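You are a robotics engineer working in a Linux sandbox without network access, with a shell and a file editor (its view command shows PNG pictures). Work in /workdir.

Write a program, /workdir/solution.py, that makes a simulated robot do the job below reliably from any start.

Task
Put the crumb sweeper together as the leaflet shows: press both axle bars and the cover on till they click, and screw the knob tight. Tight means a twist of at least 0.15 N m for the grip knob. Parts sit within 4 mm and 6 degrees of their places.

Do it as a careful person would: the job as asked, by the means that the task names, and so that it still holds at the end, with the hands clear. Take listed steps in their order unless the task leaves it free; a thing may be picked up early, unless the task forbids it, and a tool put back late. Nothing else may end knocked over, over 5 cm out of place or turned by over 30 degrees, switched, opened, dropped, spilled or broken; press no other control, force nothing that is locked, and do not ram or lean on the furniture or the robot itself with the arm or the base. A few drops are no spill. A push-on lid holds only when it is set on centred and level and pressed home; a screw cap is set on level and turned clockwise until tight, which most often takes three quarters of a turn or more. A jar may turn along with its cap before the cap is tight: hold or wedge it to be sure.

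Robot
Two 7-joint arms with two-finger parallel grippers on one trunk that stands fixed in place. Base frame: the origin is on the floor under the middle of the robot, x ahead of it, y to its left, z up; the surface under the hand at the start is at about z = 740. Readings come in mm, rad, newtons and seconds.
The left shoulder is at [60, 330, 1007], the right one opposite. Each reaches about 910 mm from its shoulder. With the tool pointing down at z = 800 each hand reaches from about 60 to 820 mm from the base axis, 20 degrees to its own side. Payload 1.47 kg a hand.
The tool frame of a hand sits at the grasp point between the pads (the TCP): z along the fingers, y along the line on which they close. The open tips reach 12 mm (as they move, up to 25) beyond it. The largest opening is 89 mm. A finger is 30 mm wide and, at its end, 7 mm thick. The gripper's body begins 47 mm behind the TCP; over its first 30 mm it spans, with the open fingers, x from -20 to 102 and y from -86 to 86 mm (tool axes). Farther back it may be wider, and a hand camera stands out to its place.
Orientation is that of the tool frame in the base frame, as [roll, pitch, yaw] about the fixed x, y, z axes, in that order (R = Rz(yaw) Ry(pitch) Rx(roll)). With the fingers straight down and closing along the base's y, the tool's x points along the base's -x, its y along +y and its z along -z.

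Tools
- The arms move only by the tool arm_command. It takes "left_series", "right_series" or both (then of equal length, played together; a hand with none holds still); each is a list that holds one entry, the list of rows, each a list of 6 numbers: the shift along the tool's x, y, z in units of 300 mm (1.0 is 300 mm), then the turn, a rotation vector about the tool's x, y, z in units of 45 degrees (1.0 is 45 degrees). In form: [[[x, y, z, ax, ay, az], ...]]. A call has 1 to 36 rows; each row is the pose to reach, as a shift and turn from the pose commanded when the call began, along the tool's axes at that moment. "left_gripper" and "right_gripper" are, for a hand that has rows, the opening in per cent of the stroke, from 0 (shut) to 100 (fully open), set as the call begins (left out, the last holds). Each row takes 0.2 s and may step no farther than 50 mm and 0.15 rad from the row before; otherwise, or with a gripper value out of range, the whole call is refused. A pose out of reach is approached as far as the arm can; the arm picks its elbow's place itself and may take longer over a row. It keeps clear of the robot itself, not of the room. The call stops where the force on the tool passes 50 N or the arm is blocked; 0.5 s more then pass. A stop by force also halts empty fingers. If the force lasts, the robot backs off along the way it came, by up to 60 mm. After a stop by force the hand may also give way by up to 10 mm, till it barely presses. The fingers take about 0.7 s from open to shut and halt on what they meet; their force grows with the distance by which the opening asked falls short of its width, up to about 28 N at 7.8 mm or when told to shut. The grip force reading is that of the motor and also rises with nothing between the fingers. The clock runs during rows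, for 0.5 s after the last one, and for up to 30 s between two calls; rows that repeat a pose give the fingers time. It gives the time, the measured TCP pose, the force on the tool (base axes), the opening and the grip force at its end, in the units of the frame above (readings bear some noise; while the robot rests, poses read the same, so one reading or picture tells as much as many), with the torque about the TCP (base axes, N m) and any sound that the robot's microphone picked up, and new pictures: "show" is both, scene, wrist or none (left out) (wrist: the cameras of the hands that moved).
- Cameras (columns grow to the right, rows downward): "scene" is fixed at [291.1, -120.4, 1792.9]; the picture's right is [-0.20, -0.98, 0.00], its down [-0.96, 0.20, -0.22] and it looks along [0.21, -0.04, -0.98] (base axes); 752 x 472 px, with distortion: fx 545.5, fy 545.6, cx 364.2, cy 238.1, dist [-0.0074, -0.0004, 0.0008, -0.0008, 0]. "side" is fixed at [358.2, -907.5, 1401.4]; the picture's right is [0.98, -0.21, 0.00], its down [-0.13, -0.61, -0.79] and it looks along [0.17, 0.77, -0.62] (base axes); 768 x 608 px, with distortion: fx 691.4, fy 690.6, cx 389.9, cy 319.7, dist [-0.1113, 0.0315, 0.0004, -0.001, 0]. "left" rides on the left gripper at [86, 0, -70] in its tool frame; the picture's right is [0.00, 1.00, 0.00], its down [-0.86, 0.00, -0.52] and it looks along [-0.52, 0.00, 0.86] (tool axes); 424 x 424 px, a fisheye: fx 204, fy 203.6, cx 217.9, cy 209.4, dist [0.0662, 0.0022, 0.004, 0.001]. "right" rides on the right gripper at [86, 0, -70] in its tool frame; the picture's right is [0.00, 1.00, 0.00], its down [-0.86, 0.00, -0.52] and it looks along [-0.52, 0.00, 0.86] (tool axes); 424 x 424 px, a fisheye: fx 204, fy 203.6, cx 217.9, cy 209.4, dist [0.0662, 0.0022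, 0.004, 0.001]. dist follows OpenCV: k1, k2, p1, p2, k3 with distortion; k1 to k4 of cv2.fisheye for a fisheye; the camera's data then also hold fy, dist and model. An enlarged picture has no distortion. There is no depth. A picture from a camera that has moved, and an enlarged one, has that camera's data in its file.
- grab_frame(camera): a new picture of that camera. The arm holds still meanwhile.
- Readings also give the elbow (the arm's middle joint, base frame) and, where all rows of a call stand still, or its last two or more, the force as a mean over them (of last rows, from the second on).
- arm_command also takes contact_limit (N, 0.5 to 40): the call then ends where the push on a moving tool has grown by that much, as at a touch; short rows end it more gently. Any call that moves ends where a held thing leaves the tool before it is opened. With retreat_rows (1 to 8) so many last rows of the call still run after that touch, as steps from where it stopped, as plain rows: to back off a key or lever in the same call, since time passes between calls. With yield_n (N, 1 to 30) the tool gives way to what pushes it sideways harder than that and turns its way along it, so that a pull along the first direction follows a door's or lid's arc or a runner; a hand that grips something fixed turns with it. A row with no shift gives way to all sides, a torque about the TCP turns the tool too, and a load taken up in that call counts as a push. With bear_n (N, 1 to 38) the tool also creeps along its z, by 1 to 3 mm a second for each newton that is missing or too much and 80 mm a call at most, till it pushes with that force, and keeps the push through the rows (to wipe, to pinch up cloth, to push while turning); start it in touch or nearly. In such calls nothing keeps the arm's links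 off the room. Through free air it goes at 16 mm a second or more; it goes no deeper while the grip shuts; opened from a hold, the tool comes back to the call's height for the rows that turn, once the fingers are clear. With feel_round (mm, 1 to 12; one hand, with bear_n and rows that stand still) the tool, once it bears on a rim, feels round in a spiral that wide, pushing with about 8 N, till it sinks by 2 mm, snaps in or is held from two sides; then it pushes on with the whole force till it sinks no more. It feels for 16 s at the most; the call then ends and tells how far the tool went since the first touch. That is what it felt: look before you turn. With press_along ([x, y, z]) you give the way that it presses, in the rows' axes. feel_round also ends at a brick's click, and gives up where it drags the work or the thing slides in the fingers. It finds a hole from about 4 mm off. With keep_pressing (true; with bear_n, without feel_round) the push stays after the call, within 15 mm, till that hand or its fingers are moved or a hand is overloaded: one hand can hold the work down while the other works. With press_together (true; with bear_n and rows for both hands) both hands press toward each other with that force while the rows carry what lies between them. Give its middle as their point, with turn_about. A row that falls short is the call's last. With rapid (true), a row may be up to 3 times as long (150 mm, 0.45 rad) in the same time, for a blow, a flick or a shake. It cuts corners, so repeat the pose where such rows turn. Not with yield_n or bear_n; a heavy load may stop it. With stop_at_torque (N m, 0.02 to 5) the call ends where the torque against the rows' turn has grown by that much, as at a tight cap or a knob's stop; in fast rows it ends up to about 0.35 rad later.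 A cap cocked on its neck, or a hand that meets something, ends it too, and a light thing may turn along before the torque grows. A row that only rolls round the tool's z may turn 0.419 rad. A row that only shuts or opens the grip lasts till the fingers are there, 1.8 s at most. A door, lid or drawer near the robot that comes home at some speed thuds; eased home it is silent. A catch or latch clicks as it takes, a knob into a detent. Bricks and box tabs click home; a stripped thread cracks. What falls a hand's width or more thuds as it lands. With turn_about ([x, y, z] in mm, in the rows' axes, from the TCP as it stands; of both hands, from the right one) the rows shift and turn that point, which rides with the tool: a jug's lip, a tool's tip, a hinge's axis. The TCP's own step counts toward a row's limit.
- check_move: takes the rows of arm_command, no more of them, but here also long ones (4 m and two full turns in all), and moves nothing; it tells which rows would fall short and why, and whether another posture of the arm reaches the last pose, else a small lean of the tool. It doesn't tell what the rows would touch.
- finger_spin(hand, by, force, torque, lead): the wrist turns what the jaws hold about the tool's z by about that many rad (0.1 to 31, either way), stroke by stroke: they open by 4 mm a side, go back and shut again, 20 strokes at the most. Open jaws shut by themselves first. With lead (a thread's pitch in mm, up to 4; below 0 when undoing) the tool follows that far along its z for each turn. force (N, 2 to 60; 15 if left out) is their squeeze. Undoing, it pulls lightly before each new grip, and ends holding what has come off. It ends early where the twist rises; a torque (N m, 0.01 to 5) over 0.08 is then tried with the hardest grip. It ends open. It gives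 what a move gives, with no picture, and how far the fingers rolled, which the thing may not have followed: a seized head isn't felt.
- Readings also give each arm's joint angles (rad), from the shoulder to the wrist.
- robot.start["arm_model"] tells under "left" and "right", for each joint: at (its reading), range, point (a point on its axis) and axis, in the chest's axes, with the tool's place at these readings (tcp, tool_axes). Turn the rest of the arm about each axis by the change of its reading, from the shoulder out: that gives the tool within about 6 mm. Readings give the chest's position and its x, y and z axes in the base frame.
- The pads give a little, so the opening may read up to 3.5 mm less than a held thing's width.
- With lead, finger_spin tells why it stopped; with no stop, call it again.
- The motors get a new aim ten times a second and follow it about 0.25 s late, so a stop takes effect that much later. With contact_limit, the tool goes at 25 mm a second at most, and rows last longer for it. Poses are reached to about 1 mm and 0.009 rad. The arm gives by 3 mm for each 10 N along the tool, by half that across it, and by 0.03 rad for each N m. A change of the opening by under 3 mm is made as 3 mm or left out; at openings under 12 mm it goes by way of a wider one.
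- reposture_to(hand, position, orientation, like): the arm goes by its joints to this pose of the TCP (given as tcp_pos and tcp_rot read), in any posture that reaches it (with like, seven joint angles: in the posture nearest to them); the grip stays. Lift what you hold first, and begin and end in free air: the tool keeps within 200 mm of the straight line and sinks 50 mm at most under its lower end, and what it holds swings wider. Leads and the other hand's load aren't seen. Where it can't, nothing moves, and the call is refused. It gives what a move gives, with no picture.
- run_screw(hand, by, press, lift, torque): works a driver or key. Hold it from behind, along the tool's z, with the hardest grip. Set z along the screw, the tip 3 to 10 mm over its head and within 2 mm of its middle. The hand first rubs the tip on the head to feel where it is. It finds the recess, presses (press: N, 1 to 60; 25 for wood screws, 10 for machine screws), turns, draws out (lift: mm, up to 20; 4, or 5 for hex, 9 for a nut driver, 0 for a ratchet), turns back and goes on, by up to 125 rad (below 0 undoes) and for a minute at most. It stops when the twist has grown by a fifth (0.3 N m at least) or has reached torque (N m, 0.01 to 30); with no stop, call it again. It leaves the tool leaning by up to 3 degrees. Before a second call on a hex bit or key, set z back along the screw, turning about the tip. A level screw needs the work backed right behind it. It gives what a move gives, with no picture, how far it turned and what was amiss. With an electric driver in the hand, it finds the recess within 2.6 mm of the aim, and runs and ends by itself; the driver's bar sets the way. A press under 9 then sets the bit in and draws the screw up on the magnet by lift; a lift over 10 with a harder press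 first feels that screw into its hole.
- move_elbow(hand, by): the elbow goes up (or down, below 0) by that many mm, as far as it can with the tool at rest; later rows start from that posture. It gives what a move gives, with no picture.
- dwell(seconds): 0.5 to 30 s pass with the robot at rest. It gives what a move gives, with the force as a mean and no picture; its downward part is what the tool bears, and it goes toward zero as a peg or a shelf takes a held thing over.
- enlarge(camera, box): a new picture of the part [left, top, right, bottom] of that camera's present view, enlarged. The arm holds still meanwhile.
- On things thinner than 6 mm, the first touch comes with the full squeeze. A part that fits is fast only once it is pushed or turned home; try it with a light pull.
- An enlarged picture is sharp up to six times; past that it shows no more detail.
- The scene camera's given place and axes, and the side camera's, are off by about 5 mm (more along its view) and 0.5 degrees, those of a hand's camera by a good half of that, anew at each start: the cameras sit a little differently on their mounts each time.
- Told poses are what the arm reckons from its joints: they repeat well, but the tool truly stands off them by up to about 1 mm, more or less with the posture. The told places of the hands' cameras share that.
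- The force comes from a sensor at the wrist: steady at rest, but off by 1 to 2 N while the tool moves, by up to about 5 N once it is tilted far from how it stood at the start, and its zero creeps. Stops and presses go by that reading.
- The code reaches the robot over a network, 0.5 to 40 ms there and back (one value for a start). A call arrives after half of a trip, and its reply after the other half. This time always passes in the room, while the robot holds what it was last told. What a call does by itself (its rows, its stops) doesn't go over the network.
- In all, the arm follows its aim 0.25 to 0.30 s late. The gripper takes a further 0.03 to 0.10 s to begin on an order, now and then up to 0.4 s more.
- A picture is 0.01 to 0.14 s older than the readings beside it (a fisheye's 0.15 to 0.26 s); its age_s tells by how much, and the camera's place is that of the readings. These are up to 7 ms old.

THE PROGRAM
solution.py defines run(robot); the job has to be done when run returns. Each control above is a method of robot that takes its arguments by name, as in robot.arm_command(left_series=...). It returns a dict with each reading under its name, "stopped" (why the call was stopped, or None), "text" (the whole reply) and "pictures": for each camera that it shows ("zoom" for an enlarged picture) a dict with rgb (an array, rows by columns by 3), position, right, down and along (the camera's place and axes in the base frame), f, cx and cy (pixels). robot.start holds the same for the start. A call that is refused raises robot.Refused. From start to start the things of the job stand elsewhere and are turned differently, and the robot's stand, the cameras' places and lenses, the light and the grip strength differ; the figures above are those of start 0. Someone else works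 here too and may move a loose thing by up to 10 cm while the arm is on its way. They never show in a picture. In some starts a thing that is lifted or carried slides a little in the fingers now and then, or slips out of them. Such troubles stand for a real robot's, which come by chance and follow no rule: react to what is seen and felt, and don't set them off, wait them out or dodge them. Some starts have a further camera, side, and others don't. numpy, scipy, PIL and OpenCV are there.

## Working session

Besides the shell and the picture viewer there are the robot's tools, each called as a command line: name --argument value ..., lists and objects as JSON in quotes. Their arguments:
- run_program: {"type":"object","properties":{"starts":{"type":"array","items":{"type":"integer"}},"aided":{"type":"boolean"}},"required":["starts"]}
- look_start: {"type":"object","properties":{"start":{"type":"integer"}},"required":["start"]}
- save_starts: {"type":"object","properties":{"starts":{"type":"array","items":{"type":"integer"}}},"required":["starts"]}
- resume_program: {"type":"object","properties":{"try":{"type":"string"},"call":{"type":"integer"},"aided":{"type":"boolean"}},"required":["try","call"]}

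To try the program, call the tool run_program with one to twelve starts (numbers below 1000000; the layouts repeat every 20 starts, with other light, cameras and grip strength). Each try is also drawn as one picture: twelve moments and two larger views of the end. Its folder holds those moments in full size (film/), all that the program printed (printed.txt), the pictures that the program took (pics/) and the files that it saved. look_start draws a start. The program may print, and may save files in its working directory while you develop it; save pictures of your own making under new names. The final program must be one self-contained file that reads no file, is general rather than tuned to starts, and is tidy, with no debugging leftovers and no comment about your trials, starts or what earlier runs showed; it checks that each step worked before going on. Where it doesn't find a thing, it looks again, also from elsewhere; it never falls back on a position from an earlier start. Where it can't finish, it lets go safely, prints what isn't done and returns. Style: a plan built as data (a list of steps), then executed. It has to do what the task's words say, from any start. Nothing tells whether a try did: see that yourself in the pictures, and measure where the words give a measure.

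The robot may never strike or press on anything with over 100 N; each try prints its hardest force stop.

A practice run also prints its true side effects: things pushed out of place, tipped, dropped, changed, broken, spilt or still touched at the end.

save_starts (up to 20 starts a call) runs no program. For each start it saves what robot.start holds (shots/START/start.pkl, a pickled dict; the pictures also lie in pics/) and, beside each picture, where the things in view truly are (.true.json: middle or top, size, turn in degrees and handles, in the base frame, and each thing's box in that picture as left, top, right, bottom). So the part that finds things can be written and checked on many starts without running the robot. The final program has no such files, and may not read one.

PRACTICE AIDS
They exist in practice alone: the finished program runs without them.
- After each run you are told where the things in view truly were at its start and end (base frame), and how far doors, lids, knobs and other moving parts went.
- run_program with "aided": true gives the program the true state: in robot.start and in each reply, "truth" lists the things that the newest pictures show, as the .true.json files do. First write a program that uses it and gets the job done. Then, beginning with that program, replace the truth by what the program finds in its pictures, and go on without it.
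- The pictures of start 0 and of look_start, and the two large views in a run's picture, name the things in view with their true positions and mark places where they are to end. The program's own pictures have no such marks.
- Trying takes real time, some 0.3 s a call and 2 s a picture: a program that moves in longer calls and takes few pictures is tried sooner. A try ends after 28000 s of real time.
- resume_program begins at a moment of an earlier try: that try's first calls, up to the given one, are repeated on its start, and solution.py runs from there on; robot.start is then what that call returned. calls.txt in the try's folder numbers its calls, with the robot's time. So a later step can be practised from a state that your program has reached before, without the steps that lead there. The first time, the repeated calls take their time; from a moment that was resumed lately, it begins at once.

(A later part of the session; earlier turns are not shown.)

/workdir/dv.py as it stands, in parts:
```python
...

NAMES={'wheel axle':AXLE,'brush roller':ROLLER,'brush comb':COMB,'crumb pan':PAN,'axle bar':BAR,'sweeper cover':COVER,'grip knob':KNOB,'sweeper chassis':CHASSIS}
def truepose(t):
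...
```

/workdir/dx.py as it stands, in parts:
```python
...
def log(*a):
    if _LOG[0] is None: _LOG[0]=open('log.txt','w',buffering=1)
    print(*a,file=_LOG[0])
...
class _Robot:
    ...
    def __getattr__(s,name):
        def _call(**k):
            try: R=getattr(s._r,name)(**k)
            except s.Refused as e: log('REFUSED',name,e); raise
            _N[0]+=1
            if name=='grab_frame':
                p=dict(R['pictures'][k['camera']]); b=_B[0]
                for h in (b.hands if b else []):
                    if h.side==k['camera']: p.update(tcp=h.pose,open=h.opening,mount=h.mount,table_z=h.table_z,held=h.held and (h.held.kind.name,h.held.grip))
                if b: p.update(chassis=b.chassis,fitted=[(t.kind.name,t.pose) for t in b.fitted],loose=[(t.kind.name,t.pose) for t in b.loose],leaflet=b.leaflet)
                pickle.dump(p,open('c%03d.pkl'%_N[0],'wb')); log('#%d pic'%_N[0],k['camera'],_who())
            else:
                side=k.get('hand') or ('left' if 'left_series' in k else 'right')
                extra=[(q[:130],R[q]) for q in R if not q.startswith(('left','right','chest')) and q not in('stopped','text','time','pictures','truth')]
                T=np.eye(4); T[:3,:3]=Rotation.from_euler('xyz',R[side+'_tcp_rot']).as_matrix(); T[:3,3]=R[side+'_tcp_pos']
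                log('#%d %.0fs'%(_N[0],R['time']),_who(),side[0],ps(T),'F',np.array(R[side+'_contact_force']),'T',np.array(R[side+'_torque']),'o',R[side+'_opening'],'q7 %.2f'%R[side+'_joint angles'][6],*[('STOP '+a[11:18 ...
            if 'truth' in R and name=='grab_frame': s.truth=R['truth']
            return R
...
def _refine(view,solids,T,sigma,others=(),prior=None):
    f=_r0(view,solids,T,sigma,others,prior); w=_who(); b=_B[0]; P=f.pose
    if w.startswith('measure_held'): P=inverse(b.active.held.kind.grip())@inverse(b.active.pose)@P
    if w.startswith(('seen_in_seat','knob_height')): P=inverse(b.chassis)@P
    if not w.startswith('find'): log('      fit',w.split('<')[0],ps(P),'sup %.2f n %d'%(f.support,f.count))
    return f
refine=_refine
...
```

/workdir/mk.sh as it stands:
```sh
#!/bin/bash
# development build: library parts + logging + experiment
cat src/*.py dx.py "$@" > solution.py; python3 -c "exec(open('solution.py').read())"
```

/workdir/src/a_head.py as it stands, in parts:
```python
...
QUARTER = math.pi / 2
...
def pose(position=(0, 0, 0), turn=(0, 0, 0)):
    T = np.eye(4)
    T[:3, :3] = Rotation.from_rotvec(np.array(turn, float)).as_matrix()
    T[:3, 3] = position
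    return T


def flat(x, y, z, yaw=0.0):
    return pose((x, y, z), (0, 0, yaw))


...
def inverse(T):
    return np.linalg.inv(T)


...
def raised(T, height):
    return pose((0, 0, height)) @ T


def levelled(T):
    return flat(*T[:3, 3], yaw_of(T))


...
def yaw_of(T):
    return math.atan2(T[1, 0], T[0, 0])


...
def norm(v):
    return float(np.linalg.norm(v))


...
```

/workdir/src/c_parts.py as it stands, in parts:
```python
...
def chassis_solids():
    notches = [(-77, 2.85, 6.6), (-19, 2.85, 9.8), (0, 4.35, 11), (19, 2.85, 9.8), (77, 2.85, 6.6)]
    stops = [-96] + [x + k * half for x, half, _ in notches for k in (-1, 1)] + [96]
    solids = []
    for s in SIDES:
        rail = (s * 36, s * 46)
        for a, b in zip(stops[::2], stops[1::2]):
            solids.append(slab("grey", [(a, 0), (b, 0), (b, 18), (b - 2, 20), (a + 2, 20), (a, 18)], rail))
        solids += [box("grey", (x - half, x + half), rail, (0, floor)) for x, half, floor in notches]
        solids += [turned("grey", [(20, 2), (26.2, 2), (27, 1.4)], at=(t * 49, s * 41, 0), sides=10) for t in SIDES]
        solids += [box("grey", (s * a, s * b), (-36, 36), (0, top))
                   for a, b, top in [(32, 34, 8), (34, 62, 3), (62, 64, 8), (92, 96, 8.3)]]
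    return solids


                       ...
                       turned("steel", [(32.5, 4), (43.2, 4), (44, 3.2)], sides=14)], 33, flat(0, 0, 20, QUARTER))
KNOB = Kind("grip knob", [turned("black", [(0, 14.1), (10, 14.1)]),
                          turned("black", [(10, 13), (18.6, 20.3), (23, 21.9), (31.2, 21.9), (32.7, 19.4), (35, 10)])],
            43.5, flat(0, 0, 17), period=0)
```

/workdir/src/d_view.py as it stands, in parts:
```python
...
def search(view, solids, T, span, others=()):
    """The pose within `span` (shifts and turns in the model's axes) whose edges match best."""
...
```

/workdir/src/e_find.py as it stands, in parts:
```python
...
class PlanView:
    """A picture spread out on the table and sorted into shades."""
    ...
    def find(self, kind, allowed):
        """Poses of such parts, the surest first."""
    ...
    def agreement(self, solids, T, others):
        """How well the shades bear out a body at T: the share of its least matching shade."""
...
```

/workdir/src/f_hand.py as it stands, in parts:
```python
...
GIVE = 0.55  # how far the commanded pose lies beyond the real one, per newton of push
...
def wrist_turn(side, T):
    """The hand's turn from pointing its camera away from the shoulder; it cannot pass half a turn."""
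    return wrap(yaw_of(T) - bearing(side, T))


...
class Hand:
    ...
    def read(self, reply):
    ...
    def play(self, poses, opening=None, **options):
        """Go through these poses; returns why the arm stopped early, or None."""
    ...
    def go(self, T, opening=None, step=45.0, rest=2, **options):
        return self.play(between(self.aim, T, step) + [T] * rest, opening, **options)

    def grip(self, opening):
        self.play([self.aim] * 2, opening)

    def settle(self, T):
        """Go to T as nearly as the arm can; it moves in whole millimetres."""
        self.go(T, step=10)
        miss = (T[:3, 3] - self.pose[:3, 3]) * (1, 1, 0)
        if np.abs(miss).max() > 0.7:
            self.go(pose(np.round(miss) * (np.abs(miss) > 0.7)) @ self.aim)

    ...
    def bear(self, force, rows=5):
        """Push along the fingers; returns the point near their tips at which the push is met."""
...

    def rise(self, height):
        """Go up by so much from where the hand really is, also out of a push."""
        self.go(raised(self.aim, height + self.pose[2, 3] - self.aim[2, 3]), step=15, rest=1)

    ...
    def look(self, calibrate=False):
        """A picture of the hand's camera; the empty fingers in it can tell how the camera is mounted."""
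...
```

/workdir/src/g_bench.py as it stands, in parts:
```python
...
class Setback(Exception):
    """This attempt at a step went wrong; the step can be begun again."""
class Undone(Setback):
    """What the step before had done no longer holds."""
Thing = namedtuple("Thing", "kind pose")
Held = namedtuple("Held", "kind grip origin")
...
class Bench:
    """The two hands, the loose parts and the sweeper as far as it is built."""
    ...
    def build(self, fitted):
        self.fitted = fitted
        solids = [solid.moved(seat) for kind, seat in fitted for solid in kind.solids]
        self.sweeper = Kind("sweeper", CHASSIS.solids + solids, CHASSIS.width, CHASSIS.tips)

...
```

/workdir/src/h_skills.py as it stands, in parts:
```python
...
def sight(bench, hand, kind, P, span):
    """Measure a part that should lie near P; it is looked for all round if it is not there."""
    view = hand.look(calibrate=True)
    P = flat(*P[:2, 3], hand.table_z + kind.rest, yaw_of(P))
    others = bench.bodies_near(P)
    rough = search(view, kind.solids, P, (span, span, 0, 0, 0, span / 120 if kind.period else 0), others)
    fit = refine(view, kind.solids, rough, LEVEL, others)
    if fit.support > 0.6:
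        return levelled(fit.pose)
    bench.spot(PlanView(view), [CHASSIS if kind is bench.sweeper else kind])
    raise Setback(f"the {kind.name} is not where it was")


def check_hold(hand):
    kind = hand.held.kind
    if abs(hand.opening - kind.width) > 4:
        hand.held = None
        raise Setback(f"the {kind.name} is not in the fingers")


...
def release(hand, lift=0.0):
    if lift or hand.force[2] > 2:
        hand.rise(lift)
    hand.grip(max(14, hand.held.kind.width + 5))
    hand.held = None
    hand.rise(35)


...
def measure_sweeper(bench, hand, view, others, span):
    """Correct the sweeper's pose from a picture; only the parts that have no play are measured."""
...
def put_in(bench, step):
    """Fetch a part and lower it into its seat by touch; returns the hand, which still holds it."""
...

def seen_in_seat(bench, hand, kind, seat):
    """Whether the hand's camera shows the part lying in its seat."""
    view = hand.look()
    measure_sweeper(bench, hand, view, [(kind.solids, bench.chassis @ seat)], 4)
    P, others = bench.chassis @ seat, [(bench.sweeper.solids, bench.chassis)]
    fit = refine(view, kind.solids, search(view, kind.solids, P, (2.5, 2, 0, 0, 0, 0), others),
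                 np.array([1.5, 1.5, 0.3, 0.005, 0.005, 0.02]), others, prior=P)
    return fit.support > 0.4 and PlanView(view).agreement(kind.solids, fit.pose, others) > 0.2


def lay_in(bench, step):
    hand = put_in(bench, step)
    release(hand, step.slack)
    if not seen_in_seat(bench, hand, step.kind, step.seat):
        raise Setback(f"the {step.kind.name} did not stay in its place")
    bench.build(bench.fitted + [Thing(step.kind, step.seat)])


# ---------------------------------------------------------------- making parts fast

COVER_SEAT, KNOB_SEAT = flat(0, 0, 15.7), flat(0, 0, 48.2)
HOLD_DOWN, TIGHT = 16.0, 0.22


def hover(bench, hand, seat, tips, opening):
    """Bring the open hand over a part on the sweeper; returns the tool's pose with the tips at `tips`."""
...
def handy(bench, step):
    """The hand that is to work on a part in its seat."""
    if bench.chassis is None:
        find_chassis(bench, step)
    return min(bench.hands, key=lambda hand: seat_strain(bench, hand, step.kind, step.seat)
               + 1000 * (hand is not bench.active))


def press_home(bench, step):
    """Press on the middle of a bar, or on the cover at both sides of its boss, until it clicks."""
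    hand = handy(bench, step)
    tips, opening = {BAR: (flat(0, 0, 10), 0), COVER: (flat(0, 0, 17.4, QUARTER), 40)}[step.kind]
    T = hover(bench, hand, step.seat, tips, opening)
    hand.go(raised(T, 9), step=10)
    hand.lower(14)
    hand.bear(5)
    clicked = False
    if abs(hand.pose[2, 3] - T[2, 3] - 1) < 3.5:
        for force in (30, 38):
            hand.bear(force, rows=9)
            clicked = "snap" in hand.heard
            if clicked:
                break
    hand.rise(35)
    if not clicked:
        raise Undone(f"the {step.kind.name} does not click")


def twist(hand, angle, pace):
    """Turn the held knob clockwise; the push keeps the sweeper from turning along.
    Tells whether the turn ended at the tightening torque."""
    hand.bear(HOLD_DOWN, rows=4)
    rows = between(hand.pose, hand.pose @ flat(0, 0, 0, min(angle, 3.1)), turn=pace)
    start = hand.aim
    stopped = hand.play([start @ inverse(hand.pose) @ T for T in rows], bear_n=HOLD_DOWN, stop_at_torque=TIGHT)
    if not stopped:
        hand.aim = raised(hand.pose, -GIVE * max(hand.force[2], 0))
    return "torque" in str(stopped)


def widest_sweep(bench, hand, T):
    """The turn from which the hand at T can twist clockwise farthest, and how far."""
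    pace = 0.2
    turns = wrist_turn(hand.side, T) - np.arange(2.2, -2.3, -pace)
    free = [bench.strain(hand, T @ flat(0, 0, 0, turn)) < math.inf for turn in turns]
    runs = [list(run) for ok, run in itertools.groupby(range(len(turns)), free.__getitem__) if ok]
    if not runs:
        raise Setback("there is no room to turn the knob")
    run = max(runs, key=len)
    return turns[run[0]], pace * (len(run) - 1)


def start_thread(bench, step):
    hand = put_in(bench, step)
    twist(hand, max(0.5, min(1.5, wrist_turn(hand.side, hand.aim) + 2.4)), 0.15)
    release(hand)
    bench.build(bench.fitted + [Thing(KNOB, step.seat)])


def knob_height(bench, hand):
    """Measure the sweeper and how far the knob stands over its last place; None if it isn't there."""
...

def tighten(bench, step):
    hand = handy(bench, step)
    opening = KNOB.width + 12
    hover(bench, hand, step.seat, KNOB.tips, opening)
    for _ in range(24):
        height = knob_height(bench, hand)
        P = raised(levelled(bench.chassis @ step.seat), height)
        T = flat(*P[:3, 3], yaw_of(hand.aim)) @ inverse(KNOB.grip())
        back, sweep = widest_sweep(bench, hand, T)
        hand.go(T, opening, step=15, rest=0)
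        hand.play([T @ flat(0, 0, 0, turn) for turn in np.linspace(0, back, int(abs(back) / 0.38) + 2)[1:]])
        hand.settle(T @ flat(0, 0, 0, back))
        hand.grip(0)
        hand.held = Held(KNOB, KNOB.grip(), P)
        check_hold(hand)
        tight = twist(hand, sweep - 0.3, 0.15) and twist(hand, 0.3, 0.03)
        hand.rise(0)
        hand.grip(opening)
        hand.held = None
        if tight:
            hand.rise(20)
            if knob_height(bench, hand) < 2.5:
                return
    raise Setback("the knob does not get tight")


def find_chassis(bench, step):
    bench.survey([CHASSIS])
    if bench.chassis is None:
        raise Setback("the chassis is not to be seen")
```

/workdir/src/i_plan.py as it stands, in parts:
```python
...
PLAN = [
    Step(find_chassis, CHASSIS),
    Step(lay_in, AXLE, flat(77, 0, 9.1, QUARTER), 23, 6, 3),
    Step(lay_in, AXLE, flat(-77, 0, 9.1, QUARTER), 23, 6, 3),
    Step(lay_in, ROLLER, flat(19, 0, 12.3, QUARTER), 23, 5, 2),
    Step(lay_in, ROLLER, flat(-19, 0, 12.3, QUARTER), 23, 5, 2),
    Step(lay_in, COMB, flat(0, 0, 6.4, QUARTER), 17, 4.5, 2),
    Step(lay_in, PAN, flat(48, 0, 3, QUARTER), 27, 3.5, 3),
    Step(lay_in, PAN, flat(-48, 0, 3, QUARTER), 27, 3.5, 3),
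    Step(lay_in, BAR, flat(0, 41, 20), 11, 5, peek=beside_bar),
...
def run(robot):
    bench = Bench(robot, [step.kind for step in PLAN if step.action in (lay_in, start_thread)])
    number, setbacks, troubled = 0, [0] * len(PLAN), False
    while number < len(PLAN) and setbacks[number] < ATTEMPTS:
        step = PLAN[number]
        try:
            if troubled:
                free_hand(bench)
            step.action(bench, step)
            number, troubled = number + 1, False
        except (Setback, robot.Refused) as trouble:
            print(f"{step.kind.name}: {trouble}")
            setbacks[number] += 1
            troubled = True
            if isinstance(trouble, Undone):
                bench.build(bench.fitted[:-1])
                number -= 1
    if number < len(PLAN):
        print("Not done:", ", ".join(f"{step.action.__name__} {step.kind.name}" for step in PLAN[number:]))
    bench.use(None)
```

```bash
cd /workdir; grep -v "pic right" runs/015_start106/log.txt | sed 's/run<<module>//; s/<_run_code//; s/sweeper cover//; s/grip knob//; s/centre//g' | cut -c1-150
```

```text
   TRUTH [('', {'': [373.0, -73.0, 778.0], 'yaw': 116.0}), ('', {'': [373.0, -73.0, 806.0], 'yaw': 38.0})]
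#2 532s bear<_bear<twist r [373.40 -72.10 827.70] yaw 165.41 tilt 0.35 F [-4.1 -2.8 15.9] T [-0.2   0.11 -0.01] o 43.5 q7 -2.19
#3 536s twist< r [374.60 -72.00 827.30] yaw 56.78 tilt 0.27 F [-1.4 -1.   2.6] T [-0.03 -0.11 -0.02] o 43.5 q7 -0.29 STOP row 14 the torque grew by th
   TRUTH [('', {'': [374.0, -72.0, 778.0], 'yaw': 119.0}), ('', {'': [374.0, -72.0, 806.0], 'yaw': -70.0})]
#5 537s bear<_bear<run r [376.10 -70.80 827.10] yaw 56.78 tilt 0.35 F [-4.6 -3.3 16.2] T [-0.15  0.06  0.01] o 43.5 q7 -0.29
   TRUTH [('', {'': [376.0, -71.0, 778.0], 'yaw': 119.0}), ('', {'': [376.0, -71.0, 806.0], 'yaw': -70.0})]
#7 538s bear<_bear<twist r [376.10 -70.70 827.10] yaw 56.78 tilt 0.45 F [-4.6 -3.2 16.1] T [-0.14  0.06  0.  ] o 43.5 q7 -0.29
#8 539s twist< r [376.60 -70.30 827.30] yaw 55.18 tilt 0.66 F [-0.5 -0.3  1.4] T [-0.01 -0.07 -0.03] o 43.5 q7 -0.27 STOP row 3 (the torque grew by th
   TRUTH [('', {'': [376.0, -71.0, 778.0], 'yaw': 118.0}), ('', {'': [376.0, -71.0, 806.0], 'yaw': -72.0})]
#10 541s bear<_bear<run r [378.60 -68.50 827.20] yaw 55.29 tilt 0.97 F [-5.1 -4.1 21.6] T [-0.18  0.17  0.02] o 43.5 q7 -0.27
#11 542s  r [378.60 -68.40 827.20] yaw 55.41 tilt 1.03 F [-4.3 -2.8 19.2] T [-0.22  0.17 -0.16] o 43.5 q7 -0.27
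#12 543s  r [379.50 -67.80 827.30] yaw 56.49 tilt 0.97 F [-3.9 -1.3 19.9] T [-0.07  0.08 -0.27] o 43.5 q7 -0.29
#13 544s  r [379.60 -67.90 827.30] yaw 57.52 tilt 1.22 F [-4.3 -1.4 19.9] T [-0.02  0.08 -0.25] o 43.5 q7 -0.31
#14 544s  r [379.60 -67.80 827.30] yaw 58.50 tilt 1.11 F [-4.6 -1.5 20. ] T [ 0.01  0.03 -0.25] o 43.5 q7 -0.33
   TRUTH [('', {'': [379.0, -68.0, 778.0], 'yaw': 120.0}), ('', {'': [379.0, -68.0, 806.0], 'yaw': -68.0})]
#16 546s  r [379.60 -67.80 827.30] yaw 59.59 tilt 1.13 F [-4.4 -1.6 19.7] T [ 0.03  0.05 -0.25] o 43.5 q7 -0.35
#17 546s  r [379.60 -67.80 827.30] yaw 60.50 tilt 1.13 F [-4.5 -1.5 19.8] T [ 0.02  0.03 -0.24] o 43.5 q7 -0.36
#18 547s  r [379.60 -67.80 827.30] yaw 61.59 tilt 1.12 F [-4.4 -1.5 19.8] T [ 0.05  0.05 -0.22] o 43.5 q7 -0.38
#19 548s  r [379.60 -67.80 827.30] yaw 62.57 tilt 1.08 F [-4.3 -1.4 19.8] T [ 0.02  0.07 -0.22] o 43.5 q7 -0.40
   TRUTH [('', {'': [379.0, -68.0, 778.0], 'yaw': 120.0}), ('', {'': [380.0, -68.0, 806.0], 'yaw': -64.0})]
#21 549s  r [379.60 -67.80 827.30] yaw 63.71 tilt 1.03 F [-4.4 -1.2 20. ] T [ 0.    0.08 -0.21] o 43.5 q7 -0.42
#22 550s  r [379.60 -67.70 827.30] yaw 64.69 tilt 1.03 F [-4.3 -1.1 19.8] T [-0.01  0.1  -0.2 ] o 43.5 q7 -0.44
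#23 551s  r [379.60 -67.70 827.30] yaw 65.72 tilt 1.08 F [-4.1 -1.1 19.8] T [-0.01  0.11 -0.19] o 43.5 q7 -0.45
#24 552s  r [379.60 -67.70 827.30] yaw 66.69 tilt 1.03 F [-4.1 -1.3 20. ] T [ 0.    0.13 -0.19] o 43.5 q7 -0.47
   TRUTH [('', {'': [380.0, -68.0, 778.0], 'yaw': 120.0}), ('', {'': [380.0, -68.0, 806.0], 'yaw': -60.0})]
#26 553s  r [379.60 -67.70 827.20] yaw 66.41 tilt 1.09 F [-3.6 -1.7 20. ] T [-0.04  0.26  0.13] o 43.5 q7 -0.46
#27 554s  r [379.70 -67.70 827.20] yaw 65.32 tilt 0.99 F [-3.9 -1.8 20.1] T [0.01 0.08 0.18] o 43.5 q7 -0.44
#28 555s  r [379.70 -67.70 827.20] yaw 64.57 tilt 1.04 F [-4.1 -1.4 19.9] T [-0.17  0.    0.18] o 43.2 q7 -0.43
#29 556s  r [379.70 -67.70 827.20] yaw 63.60 tilt 1.10 F [-4.  -1.5 19.9] T [-0.19  0.    0.2 ] o 43.2 q7 -0.41
   TRUTH [('', {'': [380.0, -68.0, 778.0], 'yaw': 120.0}), ('', {'': [380.0, -68.0, 806.0], 'yaw': -63.0})]
#31 557s  r [379.70 -67.70 827.20] yaw 62.51 tilt 1.10 F [-4.  -1.8 19.8] T [-0.03  0.02  0.21] o 43.2 q7 -0.39
#32 558s  r [379.70 -67.70 827.20] yaw 61.42 tilt 1.07 F [-4.  -1.5 19.8] T [-0.21 -0.01  0.22] o 43.2 q7 -0.38
#33 559s  r [379.70 -67.70 827.20] yaw 60.50 tilt 1.15 F [-4.  -1.5 19.8] T [-0.2   0.01  0.23] o 43.2 q7 -0.36
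#34 560s  r [379.80 -67.70 827.20] yaw 59.59 tilt 1.15 F [-4.8 -2.2 22.1] T [-0.21  0.02  0.23] o 43.2 q7 -0.35
   TRUTH [('', {'': [380.0, -68.0, 778.0], 'yaw': 120.0}), ('', {'': [380.0, -68.0, 806.0], 'yaw': -67.0})]
#36 561s  r [379.80 -67.70 827.10] yaw 58.61 tilt 1.15 F [-4.  -1.7 20. ] T [-0.08  0.03  0.24] o 43.2 q7 -0.33
#37 562s  r [379.80 -67.70 827.10] yaw 57.58 tilt 1.15 F [-4.1 -1.7 19.9] T [-0.22 -0.03  0.25] o 43.2 q7 -0.31
#38 562s  r [379.80 -67.70 827.10] yaw 56.72 tilt 1.32 F [-4.  -2.  19.8] T [-0.18 -0.04  0.27] o 43.2 q7 -0.29
#39 563s  r [379.80 -67.70 827.10] yaw 55.69 tilt 1.25 F [-3.8 -2.3 19.9] T [-0.03  0.05  0.26] o 43.2 q7 -0.27
   TRUTH [('', {'': [380.0, -68.0, 778.0], 'yaw': 120.0}), ('', {'': [380.0, -68.0, 806.0], 'yaw': -71.0})]
#41 564s  r [379.80 -67.70 827.10] yaw 54.72 tilt 1.28 F [-3.7 -1.9 19.8] T [-0.22  0.    0.27] o 43.2 q7 -0.26
#42 565s  r [379.90 -67.60 827.10] yaw 53.69 tilt 1.37 F [-3.6 -1.7 19.7] T [-0.22  0.01  0.26] o 43.2 q7 -0.24
#43 566s  r [379.90 -67.60 827.10] yaw 52.71 tilt 1.41 F [-2.  -1.9 19.2] T [-0.02  0.03  0.26] o 43.2 q7 -0.22
#44 567s  r [379.90 -67.70 827.00] yaw 51.68 tilt 1.54 F [-2.9 -2.4 21.2] T [-0.19 -0.02  0.26] o 43.2 q7 -0.20
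   TRUTH [('', {'': [380.0, -68.0, 778.0], 'yaw': 120.0}), ('', {'': [380.0, -68.0, 806.0], 'yaw': -75.0})]
#46 569s rise< r [377.30 -70.30 827.30] yaw 51.22 tilt 0.87 F [-0.9  0.4  0.3] T [-0.07 -0.12 -0.01] o 43.2 q7 -0.20
#47 570s grip< r [376.90 -69.40 828.20] yaw 51.22 tilt 0.87 F [-0.5  0.5  1.3] T [-0.09 -0.06  0.  ] o 54.8 q7 -0.20
#48 572s rise< r [377.40 -69.20 858.70] yaw 51.22 tilt 0.87 F [-0.6  0.5  1.1] T [-0.09 -0.07 -0.01] o 54.8 q7 -0.21
```

```bash
cd /workdir; python3 - <<'EOF'
s=open('src/h_skills.py').read()
s=s.replace('''    if fit.support > 0.6:
        return levelled(fit.pose)''','''    if fit.support > (0.4 if norm((fit.pose - P)[:2, 3]) < 1.5 else 0.6):
        return levelled(fit.pose)''')
a=s.index('def seen_in_seat('); b=s.index('# ---------------------------------------------------------------- making parts fast')
s=s[:a]+'''def lay_in(bench, step):
    hand = put_in(bench, step)
    release(hand, step.slack)
    view, before = hand.look(), bench.sweeper.solids
    bench.build(bench.fitted + [Thing(step.kind, step.seat)])
    measure_sweeper(bench, hand, view, [], 4)
    solids, P, others = step.kind.solids, bench.chassis @ step.seat, [(before, bench.chassis)]
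    fit = refine(view, solids, search(view, solids, P, (2.5, 2, 0, 0, 0, 0), others),
                 np.array([1.5, 1.5, 0.3, 0.005, 0.005, 0.02]), others, prior=P)
    if fit.support < 0.4 or PlanView(view).agreement(solids, fit.pose, others) < 0.2:
        raise Undone(f"the {step.kind.name} did not stay in its place")


'''+s[b:]
s=s.replace("HOLD_DOWN, TIGHT = 16.0, 0.22","HOLD_DOWN, SNUG, TIGHT = 17.0, 0.15, 0.25")
s=s.replace("COVER: (flat(0, 0, 17.4, QUARTER), 40)","COVER: (flat(0, 0, 17.4, QUARTER), 44)")
s=s.replace('''        for force in (30, 38):
            hand.bear(force, rows=9)''','''        for force in (14, 22, 30, 38):
            hand.bear(force, rows=6)''')
a=s.index('def twist('); b=s.index('def widest_sweep(')
s=s[:a]+'''def run_down(hand, angle):
    """Turn the held knob clockwise until its twist begins to rise; tells whether it did.
    The push keeps the sweeper from turning along."""
    hand.bear(HOLD_DOWN, rows=4)
    return "torque" in str(hand.roll(angle, 0.15, bear_n=HOLD_DOWN, stop_at_torque=SNUG))


def turn_tight(hand, angle):
    """Turn the held knob on in small steps; tells whether it then bears the tightening twist."""
    idle = hand.torque[2]
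    hand.bear(HOLD_DOWN, rows=4)
    for _ in range(min(14, int(angle / 0.08))):
        hand.roll(0.08, 0.04, bear_n=HOLD_DOWN)
        if hand.torque[2] - idle > TIGHT:
            return True
    return False


'''+s[b:]
s=s.replace("    twist(hand, max(0.5, min(1.5, wrist_turn(hand.side, hand.aim) + 2.4)), 0.15)\n","    run_down(hand, 0.6)\n")
a=s.index('def tighten('); b=s.index('def find_chassis(')
s=s[:a]+'''def tighten(bench, step):
    hand = handy(bench, step)
    opening, snug = KNOB.width + 12, False
    anchor = hover(bench, hand, step.seat, KNOB.tips, opening)
    for _ in range(24):
        P = raised(levelled(bench.chassis @ step.seat), knob_height(bench, hand))
        T = flat(*(bench.chassis @ step.seat)[:2, 3], P[2, 3], yaw_of(hand.aim)) @ inverse(KNOB.grip())
        back, sweep = widest_sweep(bench, hand, T)
        hand.go(T, opening, step=15, rest=0)
        hand.roll(back, 0.4)
        hand.settle(T @ flat(0, 0, 0, back))
        hand.grip(0)
        hand.held = Held(KNOB, KNOB.grip(), P)
        check_hold(hand)
        hand.go(flat(*(anchor - T)[:2, 3], 0) @ hand.aim, step=2, rest=0)
        tight = snug and turn_tight(hand, sweep)
        snug = not snug and run_down(hand, sweep)
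        hand.rise(0)
        hand.grip(opening)
        hand.held = None
        if tight:
            hand.rise(20)
            if knob_height(bench, hand) < 2.5:
                return
    raise Setback("the knob does not get tight")


'''+s[b:]
open('src/h_skills.py','w').write(s)

s=open('src/f_hand.py').read()
s=s.replace('''    def rise(self''','''    def roll(self, angle, pace, **options):
        """Turn about the fingers' own axis; clockwise from above is positive."""
        start, turns = self.aim, np.linspace(0, angle, int(abs(angle) / pace) + 2)[1:]
        stopped = self.play([start @ flat(0, 0, 0, turn) for turn in turns], **options)
        if "bear_n" in options and not stopped:
            self.aim = raised(start @ flat(0, 0, 0, angle), self.pose[2, 3] - start[2, 3] - GIVE * self.force[2])
        return stopped

    def rise(self''')
open('src/f_hand.py','w').write(s)

s=open('src/i_plan.py').read()
s=s.replace("flat(48, 0, 3, QUARTER)","flat(49, 0, 3, QUARTER)").replace("flat(-48, 0, 3, QUARTER)","flat(-49, 0, 3, QUARTER)")
s=s.replace('''    bench = Bench(robot, [step.kind for step in PLAN if step.action in (lay_in, start_thread)])
''','''    placing = [number for number, step in enumerate(PLAN) if step.action in (lay_in, start_thread)]
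    bench = Bench(robot, [PLAN[number].kind for number in placing])
''')
s=s.replace("                number -= 1\n","                number = placing[len(bench.fitted)]\n")
open('src/i_plan.py','w').write(s)
s=open('src/c_parts.py').read()
s=s.replace("[(32, 34, 8), (34, 62, 3), (62, 64, 8), (92, 96, 8.3)]","[(32.5, 34.5, 8), (34.5, 63, 3), (63, 65, 8), (92, 96, 8.3)]")
s=open('dx.py').read()
s=s.replace("('seen_in_seat','knob_height')","('lay_in','knob_height')").replace("if not q.startswith(('left','right','chest')) and","if not q.startswith(('left','right','chest','stops so')) and")
open('dx.py','w').write(s)
EOF
./mk.sh; cat > sm.py <<'EOF'
import sys,re,glob
for d in sorted(glob.glob('runs/%s_*'%sys.argv[1])):
    L=open(d+'/log.txt').read().split('\n')
    bears=[l for l in L if 'BEAR' in l and 'knob' not in l]
    picks=[l[8:] for l in L if l.startswith('== PICK')]
    tq=[re.search(r' T \[(.*?)\]',l).group(1).split()[-1] for l in L if 'roll<turn_tight' in l]
    kh=[l.split()[4].rstrip(']') if l.split()[2]!='[' else l.split()[5].rstrip(']') for l in L if 'fit knob_height' in l]
    print(d[5:],'picks',len(picks),'lean',[p for p in picks if not p.endswith('lean 0')],'bears',len(bears),'strokes',len(kh)-1,'knob z',kh[-1:],'tq',tq,L[-2][:20])
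    for i,l in enumerate(L):
        if 'SETBACK' in l or 'REFUSED' in l: print('    ',i+1,l[:100])
        elif 'left the tool' in l or 'passed its limit' in l or 'blocked' in l or 'thud' in l or 'crack' in l: print('    ',i+1,l[:90],'...',l[l.find('q7'):][:120])
EOF
python3 sm.py 014 | head -8
```

```text
014_start100 picks 11 lean [] bears 13 strokes 12 knob z ['47.68'] tq [] END real 1022 s
     416 #251 360s bear<_bear<press_home r [500.50 -153.30 798.60] yaw -0.57 tilt 0.15 F [ 0.1 -0.2 ... q7 0.68 heard: snap stops so far: 1, the hardest at 50 N STOP row 8 (the force on the tool passed its limit at 50 N (the
014_start102 picks 11 lean [] bears 17 strokes 12 knob z ['48.14'] tq [] END real 1062 s
     460 #278 390s rise<press_home<run r [497.30 11.00 822.20] yaw 3.09 tilt 0.03 F [-0.4  1.2  0.9 ... q7 0.36 STOP row 4 (the held thing left the tool; the commanded pose is now the measured one
014_start103 picks 12 lean ['brush roller left lean 0.3'] bears 13 strokes 15 knob z ['48.12'] tq [] END real 1043 s
     438 #266 381s rise<press_home<run r [533.70 -27.20 822.10] yaw 66.00 tilt 0.15 F [-0.5 -0.2 -0 ... q7 -0.23 STOP row 4 (the held thing left the tool; the commanded pose is now the measured one
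     540 REFUSED arm_command row 1 steps farther than a row can; nothing moved
     571 REFUSED arm_command row 1 steps farther than a row can; nothing moved
```

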